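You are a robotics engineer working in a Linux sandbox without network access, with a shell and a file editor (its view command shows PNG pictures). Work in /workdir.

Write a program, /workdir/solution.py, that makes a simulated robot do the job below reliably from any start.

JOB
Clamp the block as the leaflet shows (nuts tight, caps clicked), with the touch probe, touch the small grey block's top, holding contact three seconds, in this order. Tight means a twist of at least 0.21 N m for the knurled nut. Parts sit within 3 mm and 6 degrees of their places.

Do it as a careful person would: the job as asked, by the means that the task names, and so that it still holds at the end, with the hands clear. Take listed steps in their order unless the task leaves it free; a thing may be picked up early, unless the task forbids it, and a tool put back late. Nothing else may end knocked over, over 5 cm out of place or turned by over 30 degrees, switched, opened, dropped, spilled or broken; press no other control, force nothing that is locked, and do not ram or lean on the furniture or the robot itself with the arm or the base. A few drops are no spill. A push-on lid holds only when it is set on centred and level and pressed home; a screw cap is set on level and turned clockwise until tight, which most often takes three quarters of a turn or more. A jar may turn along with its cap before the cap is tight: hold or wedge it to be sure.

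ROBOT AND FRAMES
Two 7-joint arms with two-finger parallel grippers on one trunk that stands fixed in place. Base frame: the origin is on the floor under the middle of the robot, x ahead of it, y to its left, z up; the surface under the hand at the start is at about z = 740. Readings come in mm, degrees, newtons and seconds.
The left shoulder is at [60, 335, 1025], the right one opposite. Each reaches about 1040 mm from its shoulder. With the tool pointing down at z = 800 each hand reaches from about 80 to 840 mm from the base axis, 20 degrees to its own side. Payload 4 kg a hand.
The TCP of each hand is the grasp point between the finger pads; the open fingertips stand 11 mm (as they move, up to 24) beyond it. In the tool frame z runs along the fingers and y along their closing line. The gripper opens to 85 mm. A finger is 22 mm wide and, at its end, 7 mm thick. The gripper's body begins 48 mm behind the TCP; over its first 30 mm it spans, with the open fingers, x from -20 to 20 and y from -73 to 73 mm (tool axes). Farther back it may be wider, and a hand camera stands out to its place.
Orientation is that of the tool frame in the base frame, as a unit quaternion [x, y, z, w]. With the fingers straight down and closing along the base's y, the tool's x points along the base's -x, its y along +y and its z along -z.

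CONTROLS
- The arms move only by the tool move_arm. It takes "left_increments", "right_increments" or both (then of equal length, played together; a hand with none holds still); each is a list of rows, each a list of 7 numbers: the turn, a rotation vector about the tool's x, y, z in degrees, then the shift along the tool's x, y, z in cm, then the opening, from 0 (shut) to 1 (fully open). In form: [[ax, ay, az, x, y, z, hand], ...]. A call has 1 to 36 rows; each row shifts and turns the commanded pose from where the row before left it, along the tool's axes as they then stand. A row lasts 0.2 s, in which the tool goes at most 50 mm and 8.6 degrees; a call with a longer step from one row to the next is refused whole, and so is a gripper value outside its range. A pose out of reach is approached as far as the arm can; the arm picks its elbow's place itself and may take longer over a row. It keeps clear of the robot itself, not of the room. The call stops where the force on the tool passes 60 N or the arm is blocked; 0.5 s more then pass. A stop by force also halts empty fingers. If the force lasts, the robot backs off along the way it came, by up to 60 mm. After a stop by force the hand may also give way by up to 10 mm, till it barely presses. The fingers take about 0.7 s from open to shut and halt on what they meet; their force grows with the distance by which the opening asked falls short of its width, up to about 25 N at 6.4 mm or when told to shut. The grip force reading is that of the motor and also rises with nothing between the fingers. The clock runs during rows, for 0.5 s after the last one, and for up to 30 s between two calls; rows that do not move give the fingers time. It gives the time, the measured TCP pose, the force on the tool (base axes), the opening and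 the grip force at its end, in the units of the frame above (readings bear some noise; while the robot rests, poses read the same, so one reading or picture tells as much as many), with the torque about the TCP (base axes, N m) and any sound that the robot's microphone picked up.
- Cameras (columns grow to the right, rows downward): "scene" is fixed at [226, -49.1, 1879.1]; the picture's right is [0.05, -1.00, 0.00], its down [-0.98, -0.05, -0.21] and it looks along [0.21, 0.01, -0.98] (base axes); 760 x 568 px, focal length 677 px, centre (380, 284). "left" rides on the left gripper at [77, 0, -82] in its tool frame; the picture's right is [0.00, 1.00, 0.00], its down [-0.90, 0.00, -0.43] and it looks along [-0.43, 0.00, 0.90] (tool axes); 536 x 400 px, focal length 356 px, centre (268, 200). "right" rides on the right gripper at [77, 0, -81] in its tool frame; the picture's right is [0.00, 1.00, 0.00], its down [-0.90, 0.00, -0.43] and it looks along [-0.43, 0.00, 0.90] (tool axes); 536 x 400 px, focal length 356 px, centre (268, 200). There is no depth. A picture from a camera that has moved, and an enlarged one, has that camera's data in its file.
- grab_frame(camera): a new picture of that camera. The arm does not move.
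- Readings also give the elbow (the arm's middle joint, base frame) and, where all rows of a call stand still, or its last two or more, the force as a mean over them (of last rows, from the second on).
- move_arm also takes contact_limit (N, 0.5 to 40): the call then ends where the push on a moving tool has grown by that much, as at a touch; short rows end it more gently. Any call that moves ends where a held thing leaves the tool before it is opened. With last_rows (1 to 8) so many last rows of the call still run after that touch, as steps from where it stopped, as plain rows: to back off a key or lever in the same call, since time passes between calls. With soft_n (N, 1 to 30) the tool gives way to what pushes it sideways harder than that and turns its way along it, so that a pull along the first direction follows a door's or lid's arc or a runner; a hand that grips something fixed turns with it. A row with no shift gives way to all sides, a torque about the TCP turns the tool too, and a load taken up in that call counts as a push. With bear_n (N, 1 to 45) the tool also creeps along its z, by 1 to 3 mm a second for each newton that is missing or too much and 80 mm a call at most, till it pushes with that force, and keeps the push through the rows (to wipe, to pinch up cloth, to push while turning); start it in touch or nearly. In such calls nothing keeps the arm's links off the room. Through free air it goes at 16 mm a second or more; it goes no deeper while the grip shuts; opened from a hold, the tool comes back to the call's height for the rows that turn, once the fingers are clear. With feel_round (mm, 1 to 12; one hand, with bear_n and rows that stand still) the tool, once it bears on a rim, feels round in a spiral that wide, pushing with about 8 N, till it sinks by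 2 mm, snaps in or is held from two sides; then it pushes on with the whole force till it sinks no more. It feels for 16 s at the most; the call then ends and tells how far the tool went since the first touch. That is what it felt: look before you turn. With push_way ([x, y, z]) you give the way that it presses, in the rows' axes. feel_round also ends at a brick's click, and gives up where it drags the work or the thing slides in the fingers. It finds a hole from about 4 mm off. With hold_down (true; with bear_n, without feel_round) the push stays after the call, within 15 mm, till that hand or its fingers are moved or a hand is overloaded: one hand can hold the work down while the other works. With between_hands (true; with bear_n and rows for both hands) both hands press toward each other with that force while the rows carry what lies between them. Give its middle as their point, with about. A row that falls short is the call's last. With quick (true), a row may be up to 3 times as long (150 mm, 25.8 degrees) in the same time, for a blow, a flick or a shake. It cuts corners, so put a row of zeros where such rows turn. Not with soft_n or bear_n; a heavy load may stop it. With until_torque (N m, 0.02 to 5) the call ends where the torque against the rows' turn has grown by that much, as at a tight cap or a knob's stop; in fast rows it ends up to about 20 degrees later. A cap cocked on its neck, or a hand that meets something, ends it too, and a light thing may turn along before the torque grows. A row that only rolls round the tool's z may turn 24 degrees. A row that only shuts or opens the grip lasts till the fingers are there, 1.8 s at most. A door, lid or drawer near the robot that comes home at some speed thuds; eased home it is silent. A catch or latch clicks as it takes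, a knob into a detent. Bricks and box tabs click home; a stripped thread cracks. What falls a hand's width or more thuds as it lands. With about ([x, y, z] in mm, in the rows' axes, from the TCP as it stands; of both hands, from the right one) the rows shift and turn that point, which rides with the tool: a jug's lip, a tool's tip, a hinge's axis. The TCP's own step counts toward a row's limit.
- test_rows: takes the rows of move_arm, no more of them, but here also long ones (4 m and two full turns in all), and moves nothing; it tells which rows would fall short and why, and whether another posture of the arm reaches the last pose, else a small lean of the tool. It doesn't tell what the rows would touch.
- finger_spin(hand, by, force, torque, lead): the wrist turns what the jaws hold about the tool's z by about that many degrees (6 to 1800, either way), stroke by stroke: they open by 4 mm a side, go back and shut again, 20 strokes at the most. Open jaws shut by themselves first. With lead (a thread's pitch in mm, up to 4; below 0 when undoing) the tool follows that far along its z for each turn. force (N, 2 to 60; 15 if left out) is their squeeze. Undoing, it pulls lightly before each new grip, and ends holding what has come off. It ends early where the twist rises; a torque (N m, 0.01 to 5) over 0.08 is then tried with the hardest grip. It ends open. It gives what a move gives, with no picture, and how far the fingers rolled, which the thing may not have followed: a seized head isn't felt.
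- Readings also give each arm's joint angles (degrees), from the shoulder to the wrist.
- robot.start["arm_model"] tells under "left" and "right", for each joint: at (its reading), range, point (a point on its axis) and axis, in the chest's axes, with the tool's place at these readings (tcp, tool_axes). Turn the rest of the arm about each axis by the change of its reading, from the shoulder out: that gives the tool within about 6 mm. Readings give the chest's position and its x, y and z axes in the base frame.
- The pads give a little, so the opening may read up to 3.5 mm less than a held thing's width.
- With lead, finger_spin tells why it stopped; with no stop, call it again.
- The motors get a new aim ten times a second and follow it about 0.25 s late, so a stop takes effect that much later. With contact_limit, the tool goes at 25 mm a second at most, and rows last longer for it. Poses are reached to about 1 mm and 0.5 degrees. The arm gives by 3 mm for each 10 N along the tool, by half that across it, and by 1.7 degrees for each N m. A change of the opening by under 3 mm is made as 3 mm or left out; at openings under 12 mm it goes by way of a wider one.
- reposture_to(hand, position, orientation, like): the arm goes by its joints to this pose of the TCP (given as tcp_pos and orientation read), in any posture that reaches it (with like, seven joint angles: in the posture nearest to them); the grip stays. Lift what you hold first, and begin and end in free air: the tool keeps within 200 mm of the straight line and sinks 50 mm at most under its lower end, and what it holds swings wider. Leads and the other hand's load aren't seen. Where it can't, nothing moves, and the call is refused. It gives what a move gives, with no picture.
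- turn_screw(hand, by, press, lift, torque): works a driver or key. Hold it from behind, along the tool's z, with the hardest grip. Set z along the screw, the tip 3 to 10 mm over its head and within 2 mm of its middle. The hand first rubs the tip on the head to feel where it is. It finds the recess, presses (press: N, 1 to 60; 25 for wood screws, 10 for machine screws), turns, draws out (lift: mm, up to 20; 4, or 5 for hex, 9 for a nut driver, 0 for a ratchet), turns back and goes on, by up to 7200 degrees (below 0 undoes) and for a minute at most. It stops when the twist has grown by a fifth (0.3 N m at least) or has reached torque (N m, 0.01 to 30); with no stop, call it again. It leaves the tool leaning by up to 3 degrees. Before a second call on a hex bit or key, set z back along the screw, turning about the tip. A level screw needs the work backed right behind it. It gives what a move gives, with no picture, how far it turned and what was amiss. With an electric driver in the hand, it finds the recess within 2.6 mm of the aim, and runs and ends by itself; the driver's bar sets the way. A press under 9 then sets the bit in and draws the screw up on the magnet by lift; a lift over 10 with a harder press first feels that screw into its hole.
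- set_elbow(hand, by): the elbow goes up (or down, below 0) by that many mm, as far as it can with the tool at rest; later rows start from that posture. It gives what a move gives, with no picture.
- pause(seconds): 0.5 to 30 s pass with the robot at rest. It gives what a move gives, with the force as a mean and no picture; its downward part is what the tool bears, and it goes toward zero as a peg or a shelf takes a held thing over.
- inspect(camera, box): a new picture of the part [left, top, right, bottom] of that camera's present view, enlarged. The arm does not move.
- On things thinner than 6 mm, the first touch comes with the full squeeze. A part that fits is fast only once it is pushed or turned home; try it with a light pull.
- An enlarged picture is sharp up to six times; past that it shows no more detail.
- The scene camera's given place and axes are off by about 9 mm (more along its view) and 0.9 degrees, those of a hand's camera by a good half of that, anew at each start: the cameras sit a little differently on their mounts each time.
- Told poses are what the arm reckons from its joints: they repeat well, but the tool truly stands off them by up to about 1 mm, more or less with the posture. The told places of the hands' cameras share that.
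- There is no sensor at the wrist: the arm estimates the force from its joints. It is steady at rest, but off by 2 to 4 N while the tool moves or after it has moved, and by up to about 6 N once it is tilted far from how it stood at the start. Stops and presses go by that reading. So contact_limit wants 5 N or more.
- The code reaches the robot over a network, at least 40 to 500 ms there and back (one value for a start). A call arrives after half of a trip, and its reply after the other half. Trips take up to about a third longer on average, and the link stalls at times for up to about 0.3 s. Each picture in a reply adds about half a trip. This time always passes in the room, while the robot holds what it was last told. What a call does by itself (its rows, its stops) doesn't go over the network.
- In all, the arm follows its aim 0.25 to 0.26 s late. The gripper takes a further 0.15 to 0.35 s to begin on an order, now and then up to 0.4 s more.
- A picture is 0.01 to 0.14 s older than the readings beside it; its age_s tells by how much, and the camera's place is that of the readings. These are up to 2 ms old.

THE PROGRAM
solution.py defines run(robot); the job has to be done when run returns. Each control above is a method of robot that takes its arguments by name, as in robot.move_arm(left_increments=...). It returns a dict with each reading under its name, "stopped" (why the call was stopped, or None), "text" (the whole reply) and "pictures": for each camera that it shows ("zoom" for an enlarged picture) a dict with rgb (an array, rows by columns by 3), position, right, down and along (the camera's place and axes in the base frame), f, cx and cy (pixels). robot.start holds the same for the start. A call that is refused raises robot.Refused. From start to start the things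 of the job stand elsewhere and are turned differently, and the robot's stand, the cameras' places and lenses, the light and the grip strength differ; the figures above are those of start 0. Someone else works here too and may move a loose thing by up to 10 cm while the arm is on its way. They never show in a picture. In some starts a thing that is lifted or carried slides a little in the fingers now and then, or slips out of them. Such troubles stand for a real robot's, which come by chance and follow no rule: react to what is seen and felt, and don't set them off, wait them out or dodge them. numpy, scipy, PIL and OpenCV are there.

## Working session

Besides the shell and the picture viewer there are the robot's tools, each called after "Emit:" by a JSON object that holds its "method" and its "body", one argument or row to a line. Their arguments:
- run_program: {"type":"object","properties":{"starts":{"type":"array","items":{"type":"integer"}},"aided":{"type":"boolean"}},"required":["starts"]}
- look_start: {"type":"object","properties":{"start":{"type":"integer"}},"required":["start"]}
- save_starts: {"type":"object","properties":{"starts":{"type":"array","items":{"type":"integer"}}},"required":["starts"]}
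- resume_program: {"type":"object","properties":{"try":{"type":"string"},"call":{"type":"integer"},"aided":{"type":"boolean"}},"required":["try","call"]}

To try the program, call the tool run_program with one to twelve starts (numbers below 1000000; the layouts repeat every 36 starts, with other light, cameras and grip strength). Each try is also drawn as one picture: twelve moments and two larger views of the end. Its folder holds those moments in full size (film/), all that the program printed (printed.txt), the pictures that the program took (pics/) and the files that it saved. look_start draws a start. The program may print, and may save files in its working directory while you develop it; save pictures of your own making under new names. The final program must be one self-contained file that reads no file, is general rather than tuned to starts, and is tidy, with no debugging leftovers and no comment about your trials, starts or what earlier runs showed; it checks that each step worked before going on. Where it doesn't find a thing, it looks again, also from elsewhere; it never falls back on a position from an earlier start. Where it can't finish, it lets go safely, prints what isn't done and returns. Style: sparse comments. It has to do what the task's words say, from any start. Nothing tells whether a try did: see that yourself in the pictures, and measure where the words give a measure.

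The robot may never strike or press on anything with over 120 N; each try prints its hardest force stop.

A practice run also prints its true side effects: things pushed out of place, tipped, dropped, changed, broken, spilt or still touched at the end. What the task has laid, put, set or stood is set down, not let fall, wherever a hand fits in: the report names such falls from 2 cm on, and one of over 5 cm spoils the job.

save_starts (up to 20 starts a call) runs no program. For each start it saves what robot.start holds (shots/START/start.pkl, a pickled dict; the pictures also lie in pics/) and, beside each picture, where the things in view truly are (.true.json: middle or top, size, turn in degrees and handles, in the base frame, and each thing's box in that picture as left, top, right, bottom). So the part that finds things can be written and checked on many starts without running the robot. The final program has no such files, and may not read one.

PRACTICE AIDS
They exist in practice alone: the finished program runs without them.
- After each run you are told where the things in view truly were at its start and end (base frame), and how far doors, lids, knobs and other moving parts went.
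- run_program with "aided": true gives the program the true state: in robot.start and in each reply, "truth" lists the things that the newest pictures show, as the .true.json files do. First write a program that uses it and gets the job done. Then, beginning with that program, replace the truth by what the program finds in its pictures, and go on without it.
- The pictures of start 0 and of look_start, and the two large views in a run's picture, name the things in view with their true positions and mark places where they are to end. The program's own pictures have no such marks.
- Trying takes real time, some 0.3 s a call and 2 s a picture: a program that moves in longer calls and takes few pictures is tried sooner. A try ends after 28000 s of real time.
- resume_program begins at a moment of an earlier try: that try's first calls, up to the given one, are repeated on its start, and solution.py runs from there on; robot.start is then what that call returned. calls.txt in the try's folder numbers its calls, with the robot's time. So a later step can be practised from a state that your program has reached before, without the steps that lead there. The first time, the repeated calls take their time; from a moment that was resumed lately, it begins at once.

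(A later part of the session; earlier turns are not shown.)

```bash
cd /workdir; cat src/i_bench.py;
```

```text
# ---------------------------------------------------------------- what is on the bench

STOCK = {COPPER: 1, PROBE: 1, BLOCK: 1, STRAP: 2, WASHER: 2, POST: 2, BUSH: 2, CAP: 2, NUT: 2, PIN: 4}
FAMILIES = [("copper", (COPPER,)), ("gold", (PROBE,)), ("grey", (BLOCK,)), ("blue", (STRAP,)), ("steel", (WASHER,)),
            ("red", (POST,)), ("gold", (BUSH, CAP)), ("black", (PIN, NUT))]
FAMILY = {shape: family for _, family in FAMILIES for shape in family}
COLOUR = {family: colour for colour, family in FAMILIES}
SURE = {BLOCK: 1.0, PROBE: 0.4, COPPER: 0.45, STRAP: 0.5, PIN: 0.5, CAP: 0.6}
BOARD_LEAN = 30.0
BOARD_HEIGHT = 270.0


def vote(views, images, grid, z):
    """The mean of the images over the views that see each cell at height z."""
    total = sum(view.level(image * view.free, grid, z) for view, image in zip(views, images))
    return total / (sum(view.level(view.free, grid, z) for view in views) + 0.3)


def peaks(image, radius, count, least):
    rows, columns = np.nonzero((image >= cv2.dilate(image, disc(radius).astype(np.uint8))) & (image > least))
    order = np.argsort(-image[rows, columns])[:count]
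    return list(zip(rows[order], columns[order]))


class Bench:
    """The fixture plate, the furniture, the parts that are built in and the loose ones, as the pictures show them.

    Once it is thorough, it reckons with parts that have fallen any way up.
    """

    def __init__(self, plate, views):
        self.plate = plate
        centre = plate[:2, 3]
        halves = [view.halved() for view in views]
        self.front = find_front(halves, plate)
        self.area = Grid((self.front, centre[1] - 400), centre + (330, 440), 3.0)
        self.furniture = [Thing(PLATE, plate)] + [Thing(STUD, plate @ pose((0, 2 * PITCH * way, 0))) for way in (1, -1)]
        self.boards = find_boards(halves, plate)
        self.clutter = Relief([], Grid(self.area.low - (0, 150), centre + (360, 590), 4.0))
        self.parts, self.built, self.leads, self.thorough = [], [], [], False
        self.find_furniture([view.without(self.boards) for view in views])
        self.sort_out(views)

    def sort_out(self, views):
        """Looks through views of the whole bench for the parts that are missing."""
        for view in views:
            self.mark_furniture(view)
        strike(views, self.boards + self.parts + [thing for thing in self.furniture if thing.shape is CAN])
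        self.leads = []
        self.recognise(views, {shape: self.lacks(shape) for shape in STOCK})

    @property
    def hub(self):
        """The place on the bench that both hands reach best."""
        return np.array([self.plate[0, 3] - 170, self.plate[1, 3] / 2, BENCH_Z])

    def lacks(self, shape):
        return STOCK[shape] - sum(thing.shape is shape for thing in self.parts + self.built)

    def around(self, point, distance, but=()):
        """The things that come within about that distance of point, seen from above."""
        return [thing for thing in self.furniture + self.built + self.parts + self.boards if thing not in but
                and np.linalg.norm((thing.middle - point)[:2]) < distance + thing.shape.radius]

    def relief(self, point, reach, step, but=()):
        grid = Grid(point[:2] - reach, point[:2] + reach, step)
        relief = Relief(self.around(point, 1.2 * reach, but), grid)
        relief.heights = np.maximum(relief.heights, self.clutter.at(grid.points(0)))
        return relief

    def ground(self, point, but=()):
        """What a thing near point can rest on."""
        things = [thing for thing in self.around(point, 100, but) if thing.shape not in (STUD, PEG)]
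        ground = Relief([thing for thing in things if thing in self.furniture], Grid(point[:2] - 120, point[:2] + 120, 1.0))
        ground.drill(self.holes())
        for thing in things:
            for piece in thing.shape.solids if thing not in self.furniture else []:
                ground.add(piece, thing.pose)
        return ground.widened(-2)

    def free_spots(self, part):
        """Two places on the bare bench with room for a part and a hand, near the middle."""
        relief = self.relief(self.hub, 400, 5.0, [part])
        points = relief.grid.points(BENCH_Z)
        bare = (relief.heights < BENCH_Z + 1) & (points[..., 0] > max(self.front + 25, 270)) & (np.abs(points[..., 1] - self.plate[1, 3]) < 350)
        room = 5 * ndimage.distance_transform_edt(np.pad(bare, 1))[1:-1, 1:-1] - part.shape.radius
        worth = np.where(room > 6, 100 + np.minimum(room, 60) - 0.15 * np.linalg.norm(points - self.hub, axis=2), 0)
        return [relief.grid.place(cell) for cell in peaks(worth.astype(np.float32), 10, 2, 0)]

    def find_clutter(self, views):
        """Whatever else stands about, as high as no picture shows the bare bench through it."""
        views = [view.halved() for view in views]
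        strike(views, self.furniture + self.parts + self.built, 2)
        grid = self.clutter.grid
        standing = grid.points(0)[..., 0] > self.front + 15
        self.clutter.heights[:] = BENCH_Z
        for z in BENCH_Z + np.arange(3, 105, 9):
            seen = sum(view.level(view.free, grid, z) for view in views)
            bare = sum(view.level(view.likeness("floor") * view.free, grid, z) for view in views)
            standing = ndimage.binary_opening(standing & (seen > 0.9) & (bare < 0.6), disc(3))
            self.clutter.heights[standing] = z + 9

    def find_furniture(self, views):
        """The racks, the probe's holder and the can, each by its size among the grey things beside the plate.

        The copper plate, which hides much of its rack, counts as grey.
        """
        self.recognise(views, {COPPER: 1})
        covers, self.parts = self.parts, []
        small = [view.halved() for view in views]
        for shape, size, level in ((RACK, (176, 172), 8), (RAILS, (144, 128), 8), (HOLDER, (50, 50), 8), (CAN, (52, 52), 96)):
            images = [view.likeness("grey") * ~view.outline(self.furniture, 1) for view in small]
            grey = vote(small, images, self.area, BENCH_Z + level)
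            for part in covers:
                cv2.fillConvexPoly(grey, cv2.convexHull(self.area.cell(part.corners)[:, ::-1].astype(np.int32)), 0.7)
            cells = np.round(np.array(size[::-1]) / self.area.step).astype(int)
            turns = [self.plate[:3, :3] @ turn(Z, 90 * k) for k in range(4 // shape.turns if shape.turns else 1)]
            fits = []
            for cell in peaks(1.6 * cv2.blur(grey, cells) - cv2.blur(grey, cells + 12), 8, 6, 0.1):
                point = np.r_[self.area.place(cell), BENCH_Z + shape.middle[2]]
                chosen = best_views(views, point, 0.6 * shape.radius, 4)
                if chosen and all(fit.match < 0.45 for fit in fits):
                    thing = scan(shape, chosen, point, turns, (24, 24, 0), 3.0)[0]
                    thing = refine(thing, chosen, reaches=(4, 3, 2), slack=(20, 20, 0, 0, 0, 10))
                    fits.append(judge(thing, [Witness(view, shape, thing.middle, 2) for view in chosen]))
            for thing in sorted((fit for fit in fits if fit.match > 0.15), key=lambda fit: fit.match)[-1:]:
                self.furniture.append(thing)
                if shape is RACK:
                    self.furniture += [Thing(PEG, thing.pose @ pose(np.add(at, 18 * Z))) for at in RACK_PEGS]
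                    self.furniture += [Thing(BOSS, thing.pose @ pose(np.add(at, 18 * Z))) for at in RACK_PEGS[:2]]

    def holes(self):
        racks = [thing.pose for thing in self.furniture if thing.shape is RACK]
        return [self.plate @ pose(at) for at in HOLES] + [rack @ pose(np.add(at, 18 * Z)) for rack in racks for at in RACK_HOLES]

    def mark_furniture(self, view):
        dark = [Thing(HOLE, where) for where in self.holes()] + [thing for thing in self.furniture if thing.shape is HOLDER]
        light = np.log(cv2.blur(view.light, (3, 3)) + 4) - float(view.mat.mean())
        grey = self.furniture + [thing for thing in self.built if thing.shape is BLOCK]
        view.plain = np.maximum(view.outline(grey, 1) * ramp(light, -0.55, -0.35), view.outline(dark, 1))

    def blobs(self, shape, colour, views, grid):
        """Places where a colour shows in a patch of about the shape's size, each with its strength; lines count less."""
        images = [np.maximum(view.evidence(colour), 0) * view.behind(self.front + 3) for view in views]
        if colour == "steel":
            images = [image * ~view.outline(self.furniture[:1] + self.built, 1) for view, image in zip(views, images)]
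        size = {COPPER: 14, BLOCK: 14, STRAP: 6, PROBE: 7}.get(shape, 4) / grid.step
        heights, worth = BENCH_Z + np.array([7, 14, 21, 28, 35] + [42, 49] * (shape is PROBE or bool(self.built))), []
        for z in heights:
            votes = vote(views, images, grid, z)
            if shape not in (COPPER, BLOCK, STRAP):
                lines = [cv2.morphologyEx(votes, cv2.MORPH_OPEN, np.ones(box, np.uint8)) for box in ((1, 23), (23, 1))]
                votes -= 0.6 * np.maximum(*lines)
            worth.append(cv2.GaussianBlur(votes, (0, 0), size) - 0.6 * cv2.GaussianBlur(votes, (0, 0), 3 * size))
        best, level = np.max(worth, 0), np.argmax(worth, 0)
        return [(np.r_[grid.place(cell), heights[level[cell]]], best[cell])
                for cell in peaks(best, max(2 * size, 3), 6 if shape.turns else 50, 0.04)]

    def scan_over(self, shape, views, point, ways, spread, step):
        """A scan of the places near point where the shape is neither sunk in something nor in mid-air."""
        low, high = self.ground(point), self.relief(point, 120, 3.0).widened(shape.radius / 2)
        return scan(shape, views, point, ways, spread, step,
                    lambda at: (at[:, 2] > low.at(at) - 1) & (at[:, 2] < high.at(at) + 0.8 * shape.radius + 3))

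    def tiles(self, size):
        """Points on the plate and the racks, no more than size apart."""
        for top in [thing for thing in self.furniture if thing.shape in (PLATE, RACK, RAILS)]:
            half = top.shape.pieces[0].corners.max(0)
            steps = [np.linspace(-end, end, 2 * int(2 * end / size) + 3)[1::2] for end in half[:2] + 20]
            yield from (apply(top.pose, (x, y, half[2] + 16)) for x, y in itertools.product(*steps))

    def outlines(self, shape, views):
        """Places on and beside the furniture where a shape's outline shows, for where its colour does not stand out."""
        ways = attitudes(shape) if self.thorough else [np.eye(3)]
        found = []
        for point in self.tiles(110 if shape.turns else 62):
            chosen = best_views(views, point, 30, 3 if shape.turns else 4)
            if chosen and not shape.turns:
                found += self.scan_over(shape, chosen, point, ways, (30, 30, 48 if self.built else 24), 2.0)[:1]
            elif chosen and all(fit.match < 0.3 for fit in found):
                found.append(self.fit_tumbled(shape, chosen, point))
        for guess in unlike(likeliest(found), 6, np.inf, shape.radius):
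            chosen = best_views(views, guess.middle, 0.6 * shape.radius, 4)
            if chosen:
                fit = self.fit_among([guess], chosen, 1)
                yield fit.middle, 0.05 + 2 * max(fit.match - 0.2, 0)

    def fit_among(self, guesses, views, tries, but=()):
        point, large = guesses[0].middle, guesses[0].shape.turns > 0
        return polish(guesses, views, tries, self.ground(point, but), self.around(point, 80 if large else 60, but), 6.0 if large else 4.0)

    def fit_tumbled(self, shape, views, point):
        """The best fit of a large part near point, whatever way it lies."""
        places = [point + (x, y, 10) for x in (-24, 24) for y in (-24, 24)]
        rough = [guess for place in places for guess in self.scan_over(shape, views, place, tumbles(shape), (25, 25, 35), 5.0)[:60]]
        finer = [scan(shape, views, guess.middle, wobbles(guess.pose[:3, :3], 9), (9, 9, 9), 3.0)[0]
                 for guess in unlike(likeliest(rough), 16, 25, 25)]
        return likeliest(self.fit_among([guess], views, 1) for guess in likeliest(finer)[:5])[0]

    def fit_blob(self, shapes, views, point):
        """The best fit to a blob; of a small part, only as it stands upright."""
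        chosen = best_views(views, point, 30 if shapes[0].turns else 12, 3 if shapes[0].turns else 4)
        if not chosen:
            return None
        if shapes[0].turns:
            rough = sketch(shapes[0], chosen, point)
            return self.fit_near(rough, best_views(views, rough.middle, 30, 5) or chosen)
        guesses = [scan(shape, chosen, point, [np.eye(3)], (6, 6, 8), 2.0)[0] for shape in shapes]
        fits = [self.fit_among([guess], chosen, 1) for guess in guesses if guess.score > 1.5 * guess.shape.radius]
        return max(fits, key=lambda thing: thing.score, default=None)

    def fit_near(self, guess, views):
        """The best fit of a large part that lies about as guessed, or end for end."""
        shape, axis = guess.shape, 2 if guess.shape is PROBE else 0
        ways = [rot for rot in attitudes(shape) if abs(rot[:2, axis] @ unit(guess.pose[:2, axis])) > 0.92
                and (shape is not PROBE or rot[:, 2] @ guess.pose[:3, 2] > 0)]
        return self.fit_among(scan(shape, views, guess.middle, ways or [guess.pose[:3, :3]], (9, 9, 9), 3.0), views, 2, [guess])

    def fit_large(self, shape, views, point, known):
        fit = self.fit_near(known or sketch(shape, views, point), views)
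        fits = [fit, self.fit_among([known], views, 1, [known])] if known else [fit]
        if max(fit.match for fit in fits) < 0.3 + 0.2 * self.thorough or self.thorough and shape is STRAP:
            fits.append(self.fit_tumbled(shape, views, point))
        return likeliest(fits)[0]

    def fit_any_way(self, family, views, point):
        """The best fit of any of some round shapes near point, whatever way it lies."""
        small, fits = [view.around(point, 45, 1.0) for view in views], []
        blobs = self.blobs(family[0], COLOUR[family], small, Grid(point[:2] - 30, point[:2] + 33, 3.0))
        seeds = [seed for seed, _ in blobs if np.linalg.norm(seed - point) > 5
                 and all(part.distance(seed) > 3 for part in self.parts + self.built)]
        for seed in [point] + seeds[:2]:
            if all(fit.match < 0.55 for fit in fits):
                fits += [self.fit_among(scan(shape, views, seed, attitudes(shape), (shape.radius / 2, shape.radius / 2, 6), 2.0), views, 4)
                         for shape in family]
        return likeliest(fits)[0]

    def candidates(self, colour, family, views, small):
        yield from self.blobs(family[0], colour, small, self.area)
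        for shape in family:
            if self.lacks(shape) and (shape in (WASHER, NUT) or self.thorough and colour not in HUES):
                yield from self.outlines(shape, views)

    def recognise(self, views, wanted):
        """Adds what is surely there of the wanted parts and strikes it from the views; keeps other blobs as leads."""
        halves = [view.halved() for view in views]
        for colour, family in FAMILIES:
            count, known, leads = sum(wanted.get(shape, 0) for shape in family), len(self.parts), []
            if count <= 0:
                continue
            alike = [thing for thing in self.built if COLOUR[FAMILY[thing.shape]] == colour]
            own, small = ([view.without(alike) for view in group] for group in (views, halves))
            for point, strength in self.candidates(colour, family, own, small):
                if all(thing.distance(point) > 4 for thing in self.parts[known:]):
                    thing = self.fit_blob(family, own, point)
                    sure = thing and thing.match > SURE.get(thing.shape, 0.66) and self.lacks(thing.shape) > 0
                    if sure and not any(overlap(thing, other) for other in self.parts + self.built):
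                        self.parts.append(thing)
                    else:
                        leads.append((strength + (max(thing.match - 0.2, 0) if thing else 0), family, point))
                if len(self.parts) == known + count:
                    leads = []
                    break
            strike(views + halves, self.parts[known:])
            self.leads += [lead for lead in leads if all(thing.distance(lead[2]) > 4 for thing in self.parts[known:])]
        self.leads.sort(key=lambda lead: -lead[0])


def sketch(shape, views, point):
    """A first guess at a large part from a point in its coloured patch."""
    if shape is PROBE:
        fits = [scan(shape, views, point - 49 * ways[0][:, 2], ways, (4, 4, 8), 4.0)[0]
                for ways in np.reshape(attitudes(shape), (-1, 6, 3, 3))[:, ::2]]
        return likeliest(fits)[0]
    level = [rot for rot in attitudes(shape) if rot[2, 2] > 0.999]
    if shape is BLOCK:
        return scan(shape, views, np.r_[point[:2], BENCH_Z + 38], level, (40, 40, 8), 4.0)[0]
    return scan(shape, views, point, level, (28, 28, 4), 4.0)[0]


def find_front(views, plate):
    """The x at which the bench begins."""
    grid = Grid(plate[:2, 3] - (480, 250), plate[:2, 3] + (-150, 250), 3.0)
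    bare = vote(views, [view.likeness("floor") for view in views], grid, BENCH_Z).mean(1)
    return grid.place((np.argmax(ndimage.minimum_filter1d(bare, 9) > 0.45) - 4, 0))[0]


def find_boards(views, plate):
    """The boards that lean back behind the plate, from where their paper begins."""
    grid = Grid(plate[:2, 3] + (100, -700), plate[:2, 3] + (420, 750), 3.0)
    paper = vote(views, [view.likeness("paper") for view in views], grid, BENCH_Z) > 0.35
    paper = cv2.morphologyEx(paper.astype(np.uint8), cv2.MORPH_CLOSE, disc(2).astype(np.uint8))
    labels, count = ndimage.label(paper)
    boards = []
    for label in range(1, count + 1):
        mask = labels == label
        columns = np.nonzero(mask.any(0))[0]
        if mask.sum() * grid.step ** 2 < 4000 or len(columns) < 20:
            continue
        front = grid.place(np.c_[mask.argmax(0)[columns], columns])
        pairs = [(a, b) for a, b in itertools.combinations(front[::4], 2) if abs(b[0] - a[0]) < 0.3 * (b[1] - a[1])]
        edge = max((front[np.abs((front - a) @ unit((b - a)[::-1] * [1, -1])) < 4] for a, b in pairs), key=len, default=front)
        line, ends = np.polyfit(edge[:, 1], edge[:, 0], 1), edge[[0, -1], 1]
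        where = pose((np.polyval(line, ends.mean()), ends.mean(), BENCH_Z), turn(Z, -np.degrees(np.arctan(line[0]))))
        depth, half = BOARD_HEIGHT * np.tan(np.radians(BOARD_LEAN)), (ends[1] - ends[0]) / 2 + 8
        side = [(-2, 0), (depth, BOARD_HEIGHT), (depth + 60, BOARD_HEIGHT), (depth + 60, 0)]
        boards.append(Thing(Shape("board", [prism("paper", side, (-half, half))]), where))
    return boards


def overlap(one, other):
    """Whether two things take up the same room."""
    for a, b in ((one, other), (other, one)):
        points = apply(inverse(b.pose) @ a.pose, 0.8 * a.shape.faces[:, :3] + 0.2 * a.shape.middle)
        if np.mean(b.shape.distance(points) < -1) > 0.08:
            return True
    return False
```

```bash
cd /workdir; cat src/j_plan.py;
```

```text
# ---------------------------------------------------------------- grips and plans

BANDS = {PIN: (15, 35, 16), POST: (15.5, 26.2, 19), BUSH: (0.5, 10.9, 17.6), WASHER: (0.4, 3.6, 22.6),
         NUT: (6, 15.4, 30.4), CAP: (0, 13, 16), PROBE: (48, 72, 25.4)}
LYING = {BLOCK: [turn(X, 105.8), turn(Y, 125.5)], STRAP: [turn(Y, -90), turn(X, 90), turn(X, 180)], COPPER: [], WASHER: []}
MARGINS = ((1, 5.0), (2.5, 2.0), (6, 0.0))
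HOP_COST = 10.0
TRAVEL_Z = BENCH_Z + 80

Grip = namedtuple("Grip", "tool width cost firm", defaults=[0.0, True])
Hold = namedtuple("Hold", "cost tool opening rise")
Hop = namedtuple("Hop", "cost arm grip start pick end place")
NO_HOP = Hop(np.inf, *[None] * 6)


def grip_at(point, depth, width, tilt=0, yaw=0, cost=0.0, roll=0, aside=0):
    """A way to hold a shape: the pads close on point, which lies depth behind their tips and aside of their middle."""
    rot = turn(Z, yaw) @ turn(X, roll) @ turn(Y, tilt) @ downward(0)
    return Grip(pose(point + rot @ (aside, 0, depth - fingertip(width)), rot), width, cost + abs(aside) / 12)


def round_grips(shape):
    """Grips across the round part of a shape; they cost less the more of it lies well inside the pads."""
    low, high, width = BANDS[shape]
    axis = np.linspace(low, high, 20)[:, None] * Z
    for tilt, depth, aside in itertools.product(range(-165, 181, 15), np.arange(-4, 11) * 1.2, range(-9, 10, 3)):
        grip = grip_at(axis.mean(0), depth, width, tilt, aside=aside)
        x, _, z = apply(inverse(grip.tool), axis).T
        inside = np.minimum(PAD_WIDTH / 2 - np.abs(x), fingertip(width) - z)
        contact = np.mean(inside > 0) * (high - low)
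        if shape is PROBE and (depth < 8 or np.abs(apply(inverse(grip.tool), shape.pieces[-1].corners)[:, 0]).min() < 23):
            continue
        if contact > min(5, 0.75 * (high - low)) and inside.max() > 2.5:
            yield grip._replace(cost=grip.cost + 0.4 * max(min(high - low, 14) - contact, 0) + 1.3 * max(6 - inside.max(), 0))


def flat_grips(shape, width, points, depths, tilts, yaws, roll=0):
    """Grips on two opposite faces, where the pads bear well enough and the hand is clear of the shape."""
    surface = np.concatenate([piece.face_samples(1.2)[:, :3] for piece in shape.solids])
    hand = np.r_[fingers(width + 5).edges[:, :3], BODY_POINTS[BODY_POINTS[:, 2] > -125]]
    for point, depth, tilt, yaw in itertools.product(points, depths, tilts, yaws):
        grip = grip_at(point, depth, width, tilt, yaw, roll=roll)
        x, y, z = apply(inverse(grip.tool), surface).T
        under = (np.abs(x) < PAD_WIDTH / 2) & (z < fingertip(width))
        area = 1.2 ** 2 * min(np.sum(under & (np.abs(y - side * width / 2) < 0.15)) for side in (-1, 1))
        if area > 25 and shape.distance(apply(grip.tool, hand)).min() > 1.5:
            yield grip._replace(cost=4 + width / 8 + 2.5 * shape.radius / area + np.linalg.norm(point - shape.middle) / 8)


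@lru_cache(maxsize=None)
def grips(shape):
    if shape in BANDS:
        return list(round_grips(shape))
    if shape is COPPER:
        return [grip_at((x, 0, 6), 5, 52, cost=abs(x) / 8) for x in range(-30, 31, 10)]
    steep = [tilt for tilt in range(-165, 181, 15) if abs(tilt) > 30]
    if shape is STRAP:
        points, depths = [np.array([x, 0, 5.9]) for x in (-28, -12, 0)], (-3.5, 0, 3.5)
        return [*(grip_at((x, 0, 11.8), 9.8 - abs(tilt) / 7, 22, tilt, yaw, abs(x + 4) / 8 + abs(tilt) / 10)
                  for x in (-28, -16, -4, 8) for tilt in range(-30, 31, 15) for yaw in (0, 180)),
                *flat_grips(shape, 22, points, depths, steep, (0, 180)),
                *flat_grips(shape, 12, points, depths, range(0, 360, 15), (0, 180), 90),
                *flat_grips(shape, 78, [np.array([-7, 0, 2])], (2,), (0, 90, 180, 270), (90, 270))]
    return [grip for yaw, width in ((0, 20), (90, 40))
            for grip in (*(grip_at(58 * Z, 27, width, tilt, yaw, yaw / 30) for tilt in range(-30, 31, 15)),
                         *flat_grips(shape, width, (24 * Z, 32 * Z, 40 * Z), (6, 12), steep, (yaw,)))]


def pinches(part):
    """Ways to take a part between the pads as it happens to lie; they cost less where the pads meet it squarely."""
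    surface = np.concatenate([piece.face_samples(part.shape.radius / 12) for piece in part.shape.solids])
    for yaw, tilt, depth, aside in itertools.product(range(0, 360, 10), range(-40, 41, 20), range(-9, 7, 3), (0, -6, 6)):
        across = turn(Z, yaw) @ Y
        extent = (part.corners - part.middle) @ across
        width = min(round(np.ptp(extent)), 70)
        grip = grip_at(part.middle + across * (extent.min() + extent.max()) / 2, depth, width, tilt, yaw, aside=aside)
        tool = inverse(part.pose) @ grip.tool
        x, y, z = apply(inverse(tool), surface[:, :3]).T
        under = (np.abs(x) < PAD_WIDTH / 2 - 1.5) & (z < fingertip(width) - 2)
        if width < 70 and under.sum() > 8:
            y, facing = y[under], surface[under, 3:] @ tool[:3, 1]
            square = min(facing[y > y.max() - 1].max(), -facing[y < y.min() + 1].min())
            if square > 0.75:
                yield Grip(tool, width, grip.cost + width / 6 + (6 - depth) / 2 + 40 * (1 - square), False)


def presses(part):
    """Ways to set the shut fingertips on a part's top."""
    top = Relief([part], Grid(part.middle[:2] - 90, part.middle[:2] + 90, 1.0))
    for yaw, tilt, off in itertools.product(range(0, 360, 15), (0, -20, 20), np.r_[[0 * Z], 3 * circle(8), 6 * circle(8)]):
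        tool = grip_at(part.middle + off, 0, 0, tilt, yaw).tool
        tool = shifted(tool, -top.above(apply(tool, finger_points(0))) * Z)
        yield Grip(inverse(part.pose) @ tool, 0, np.linalg.norm(off) / 3 + abs(tilt) / 10, False)


@lru_cache(maxsize=None)
def symmetries(shape):
    """The motions that leave a shape as it was, as far as a grip can tell."""
    count = 24 if shape in BANDS else shape.turns
    rolls = [pose(rot=turn(Z, 360 * k / count)) for k in range(count)]
    flip = pose(shape.height * Z, turn(Y, 180))
    return np.array(rolls + [flip @ roll for roll in rolls if shape in (BUSH, WASHER)])


@lru_cache(maxsize=None)
def finger_points(width):
    """Points on the fingers as they close on that width from a little wider."""
    closed, opened = (fingers(gap).edges[:, :3] for gap in (width, width + 5))
    points = np.r_[closed[closed[:, 2] > fingertip(width) - 8], opened + (fingertip(width) - fingertip(width + 5)) * Z]
    near = points[:, 2] > fingertip(width) - 14
    return np.r_[points[near], points[~near][::2]]


BODY_POINTS = np.r_[HAND_BODY.edges[:, :3], HAND_BODY.faces[:, :3]]
BODY_POINTS = np.r_[BODY_POINTS[BODY_POINTS[:, 2] > -125], BODY_POINTS[BODY_POINTS[:, 2] <= -125][::4]]


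def placed(tools, points):
    """The points at each of several poses."""
    return points @ tools[:, :3, :3].transpose(0, 2, 1) + tools[:, None, :3, 3]


def squared(thing):
    """The pose of a round thing rolled so that its y is level."""
    if thing.shape not in BANDS:
        return thing.pose
    axis = thing.pose[:3, 2]
    y = unit(np.cross(Z, axis)) if abs(axis[2]) < 0.9999 else unit(np.cross(axis, X))
    return pose(thing.pose[:3, 3], np.c_[np.cross(y, axis), y, axis])


class Stance:
    """A part at rest, with the cost of each way to hold it there.

    It may be let go up to drop mm higher where the fingers lack room; with plumb only a straight, centred grip will do.
    ways gives grips and poses of the part in place of its shape's own grips and symmetries.
    """

    def __init__(self, thing, bench, arms, but=(), drop=1.0, plumb=False, ways=None):
        self.thing, self.drop = thing, drop
        self.grips, self.poses = ways or (grips(thing.shape), squared(thing) @ symmetries(thing.shape))
        tools = self.poses @ np.array([grip.tool for grip in self.grips])[:, None]
        tilt = np.degrees(np.arccos(np.clip(-tools[..., 2, 2], -1, 1)))
        slant = np.degrees(np.arcsin(np.clip(np.abs(tools[..., 2, 1]), 0, 1)))
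        off = np.linalg.norm((tools[..., :3, 3] - thing.middle)[..., :2], axis=-1)
        usable = (tilt < 3) & (off < 1) if plumb else (tilt < 67) & (slant < 32)
        tools, raised = tools[usable], tools[usable]
        raised[:, 2, 3] = np.maximum(raised[:, 2, 3] + 60, TRAVEL_Z + 45)
        self.costs = {arm: np.full(usable.shape, np.inf) for arm in arms}
        for arm in arms if usable.any() else []:
            strain = np.maximum(arm.chain.strain(tools), arm.chain.strain(raised))
            again = sum(3.0 * (np.abs(tools[:, :3, 1] @ line) > 0.9) + 2.0 * (arm is other) for other, line in thing.failed)
            self.costs[arm][usable] = strain + (tilt[usable] / 25) ** 2 + slant[usable] / 6 + again
        self.bench, self.but, self.rooms = bench, but, {}

    @cached_property
    def reliefs(self):
        fine, coarse = (self.bench.relief(self.thing.middle, reach, step, self.but) for reach, step in ((130, 1.0), (400, 4.0)))
        return [fine.widened(margin) for margin, _ in MARGINS], coarse.widened(8)

    def room(self, index):
        """For each roll of a grip: the cost of tight room, the room beside the fingers and the height to let go at."""
        if index not in self.rooms:
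            fine, coarse = self.reliefs
            rolls = np.nonzero(np.isfinite(np.min([cost[index] for cost in self.costs.values()], 0)))[0]
            tools = self.poses[rolls] @ self.grips[index].tool
            pads = placed(tools, finger_points(self.grips[index].width))
            body = 7 - coarse.above(placed(tools, BODY_POINTS))
            table = np.full((len(self.poses), 3), np.inf)
            for relief, (margin, cost) in zip(fine, MARGINS):
                spare = relief.above(pads)
                rise = np.maximum(np.maximum(0.8 - spare, body), 0)
                cost = np.where(rise <= self.drop, cost + 0.7 * rise + ramp(spare, 2.0, 0.8), np.inf)
                better = cost < table[rolls, 0]
                table[rolls[better]] = np.c_[cost, np.full(len(cost), margin), rise][better]
            self.rooms[index] = table
        return self.rooms[index]

    def hold(self, arm, index):
        room = self.room(index)
        roll = np.argmin(self.costs[arm][index] + room[:, 0])
        return Hold(self.costs[arm][index, roll] + room[roll, 0], self.poses[roll] @ self.grips[index].tool,
                    self.grips[index].width + 4 + 1.2 * room[roll, 1], room[roll, 2])


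def best_hop(start, end, limit=np.inf):
    """The easiest way for one hand to take a part from one stance to another."""
    bounds = [(bound + start.grips[index].cost + HOP_COST, arm, index) for arm in start.costs
              for index, bound in enumerate(start.costs[arm].min(1) + end.costs[arm].min(1)) if bound < np.inf]
    best = NO_HOP
    for bound, arm, index in sorted(bounds, key=lambda entry: entry[0]):
        if bound >= min(best.cost, limit):
            break
        pick = start.hold(arm, index)
        if pick.cost < np.inf:
            place, grip = end.hold(arm, index), start.grips[index]
            cost = pick.cost + place.cost + grip.cost + HOP_COST
            if cost < best.cost:
                best = Hop(cost, arm, grip, start.thing, pick, end.thing, place)
    return best


def resting(shape, spot, rot):
    where = pose(rot=rot)
    thing = Thing(shape, where)
    return Thing(shape, shifted(where, np.r_[spot - thing.middle[:2], BENCH_Z - thing.corners[:, 2].min()]))


def rests(bench, arms, part):
    """Other stances for a part, on free places of the bench."""
    shape = part.shape
    upright = range(0, 360 // shape.turns, 45) if shape.turns else [0]
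    ways = [turn(Z, yaw) for yaw in upright if shape is not PROBE]
    if shape in BANDS or part.tilt > 40:
        ways += [turn(Z, yaw) @ rot for rot in LYING.get(shape, [turn(Y, 90)]) for yaw in range(0, 360, 45)]
    things = [resting(shape, spot, rot) for spot in bench.free_spots(part) for rot in ways]
    return [Stance(thing, bench, arms, [part], 6.0 if shape in (POST, BUSH, WASHER, NUT, CAP) else 1.0) for thing in things
            if np.linalg.norm(thing.middle - part.middle) > 20 or turned(shape, thing.pose, part.pose) > 25]


def rests_as_held(bench, arms, part, ways):
    """Stances for a part on free places of the bench, tilted as it is, for the given grips."""
    stances = []
    for spot in bench.free_spots(part):
        things = [resting(part.shape, spot, turn(Z, yaw) @ part.pose[:3, :3]) for yaw in range(0, 360, 30)]
        stances.append(Stance(things[0], bench, arms, [part], 15.0, ways=(ways, np.array([thing.pose for thing in things]))))
    return stances


def slides(bench, part, gain):
    """Places that a part can be slid to, where it gains that much in room and nearness to the middle; the best first."""
    relief = bench.relief(part.middle, 180, 1.0, [part])
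    room = ndimage.distance_transform_edt(relief.heights < part.corners[:, 2].min() + 2.5)

    def worth(thing):
        nearest = room[tuple(relief.grid.cell(thing.corners).astype(int).T)].min()
        return min(nearest, 25) - 0.1 * np.linalg.norm(thing.middle - bench.hub) - 0.3 * max(relief.under(thing), 0)
    floor, ends = min(relief.under(part), 0) - 1.5, []
    for way in circle(24):
        track = list(itertools.takewhile(lambda thing: relief.under(thing) > floor, (part.moved(way * far) for far in range(4, 45, 4))))
        ends += track[2:][-1:]
    return sorted((end for end in ends if worth(end) > worth(part) + gain), key=worth, reverse=True)


def goal(hop):
    """The pose in which a hop leaves its part."""
    return hop.place.tool @ inverse(hop.pick.tool) @ hop.start.pose


def cheapest(hops):
    return min(hops, key=lambda hop: hop.cost, default=NO_HOP)


def plan(bench, arms, part, end, limit):
    """The first hop of the easiest way to bring a part to a stance, with the cost of the whole way, if that is under limit."""
    start = Stance(part, bench, arms, [part])
    best = best_hop(start, end, limit)
    limit = min(limit, best.cost)
    vias = rests(bench, arms, part) if limit > 2 * HOP_COST + 2 else []
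    firsts = [best_hop(start, via, limit - HOP_COST) for via in vias]
    lasts = [best_hop(via, end, limit - HOP_COST) for via in vias]
    pairs = itertools.product(zip(vias, firsts), zip(vias, lasts))
    for (one, first), (other, last) in sorted(pairs, key=lambda pair: pair[0][1].cost + pair[1][1].cost + HOP_COST * (pair[0][0] is not pair[1][0])):
        cost = first.cost + last.cost
        if one is not other:
            cost += best_hop(one, other, limit - cost).cost if cost + HOP_COST < limit else np.inf
        if cost < limit:
            best, limit = first._replace(cost=cost), cost
    return best
```

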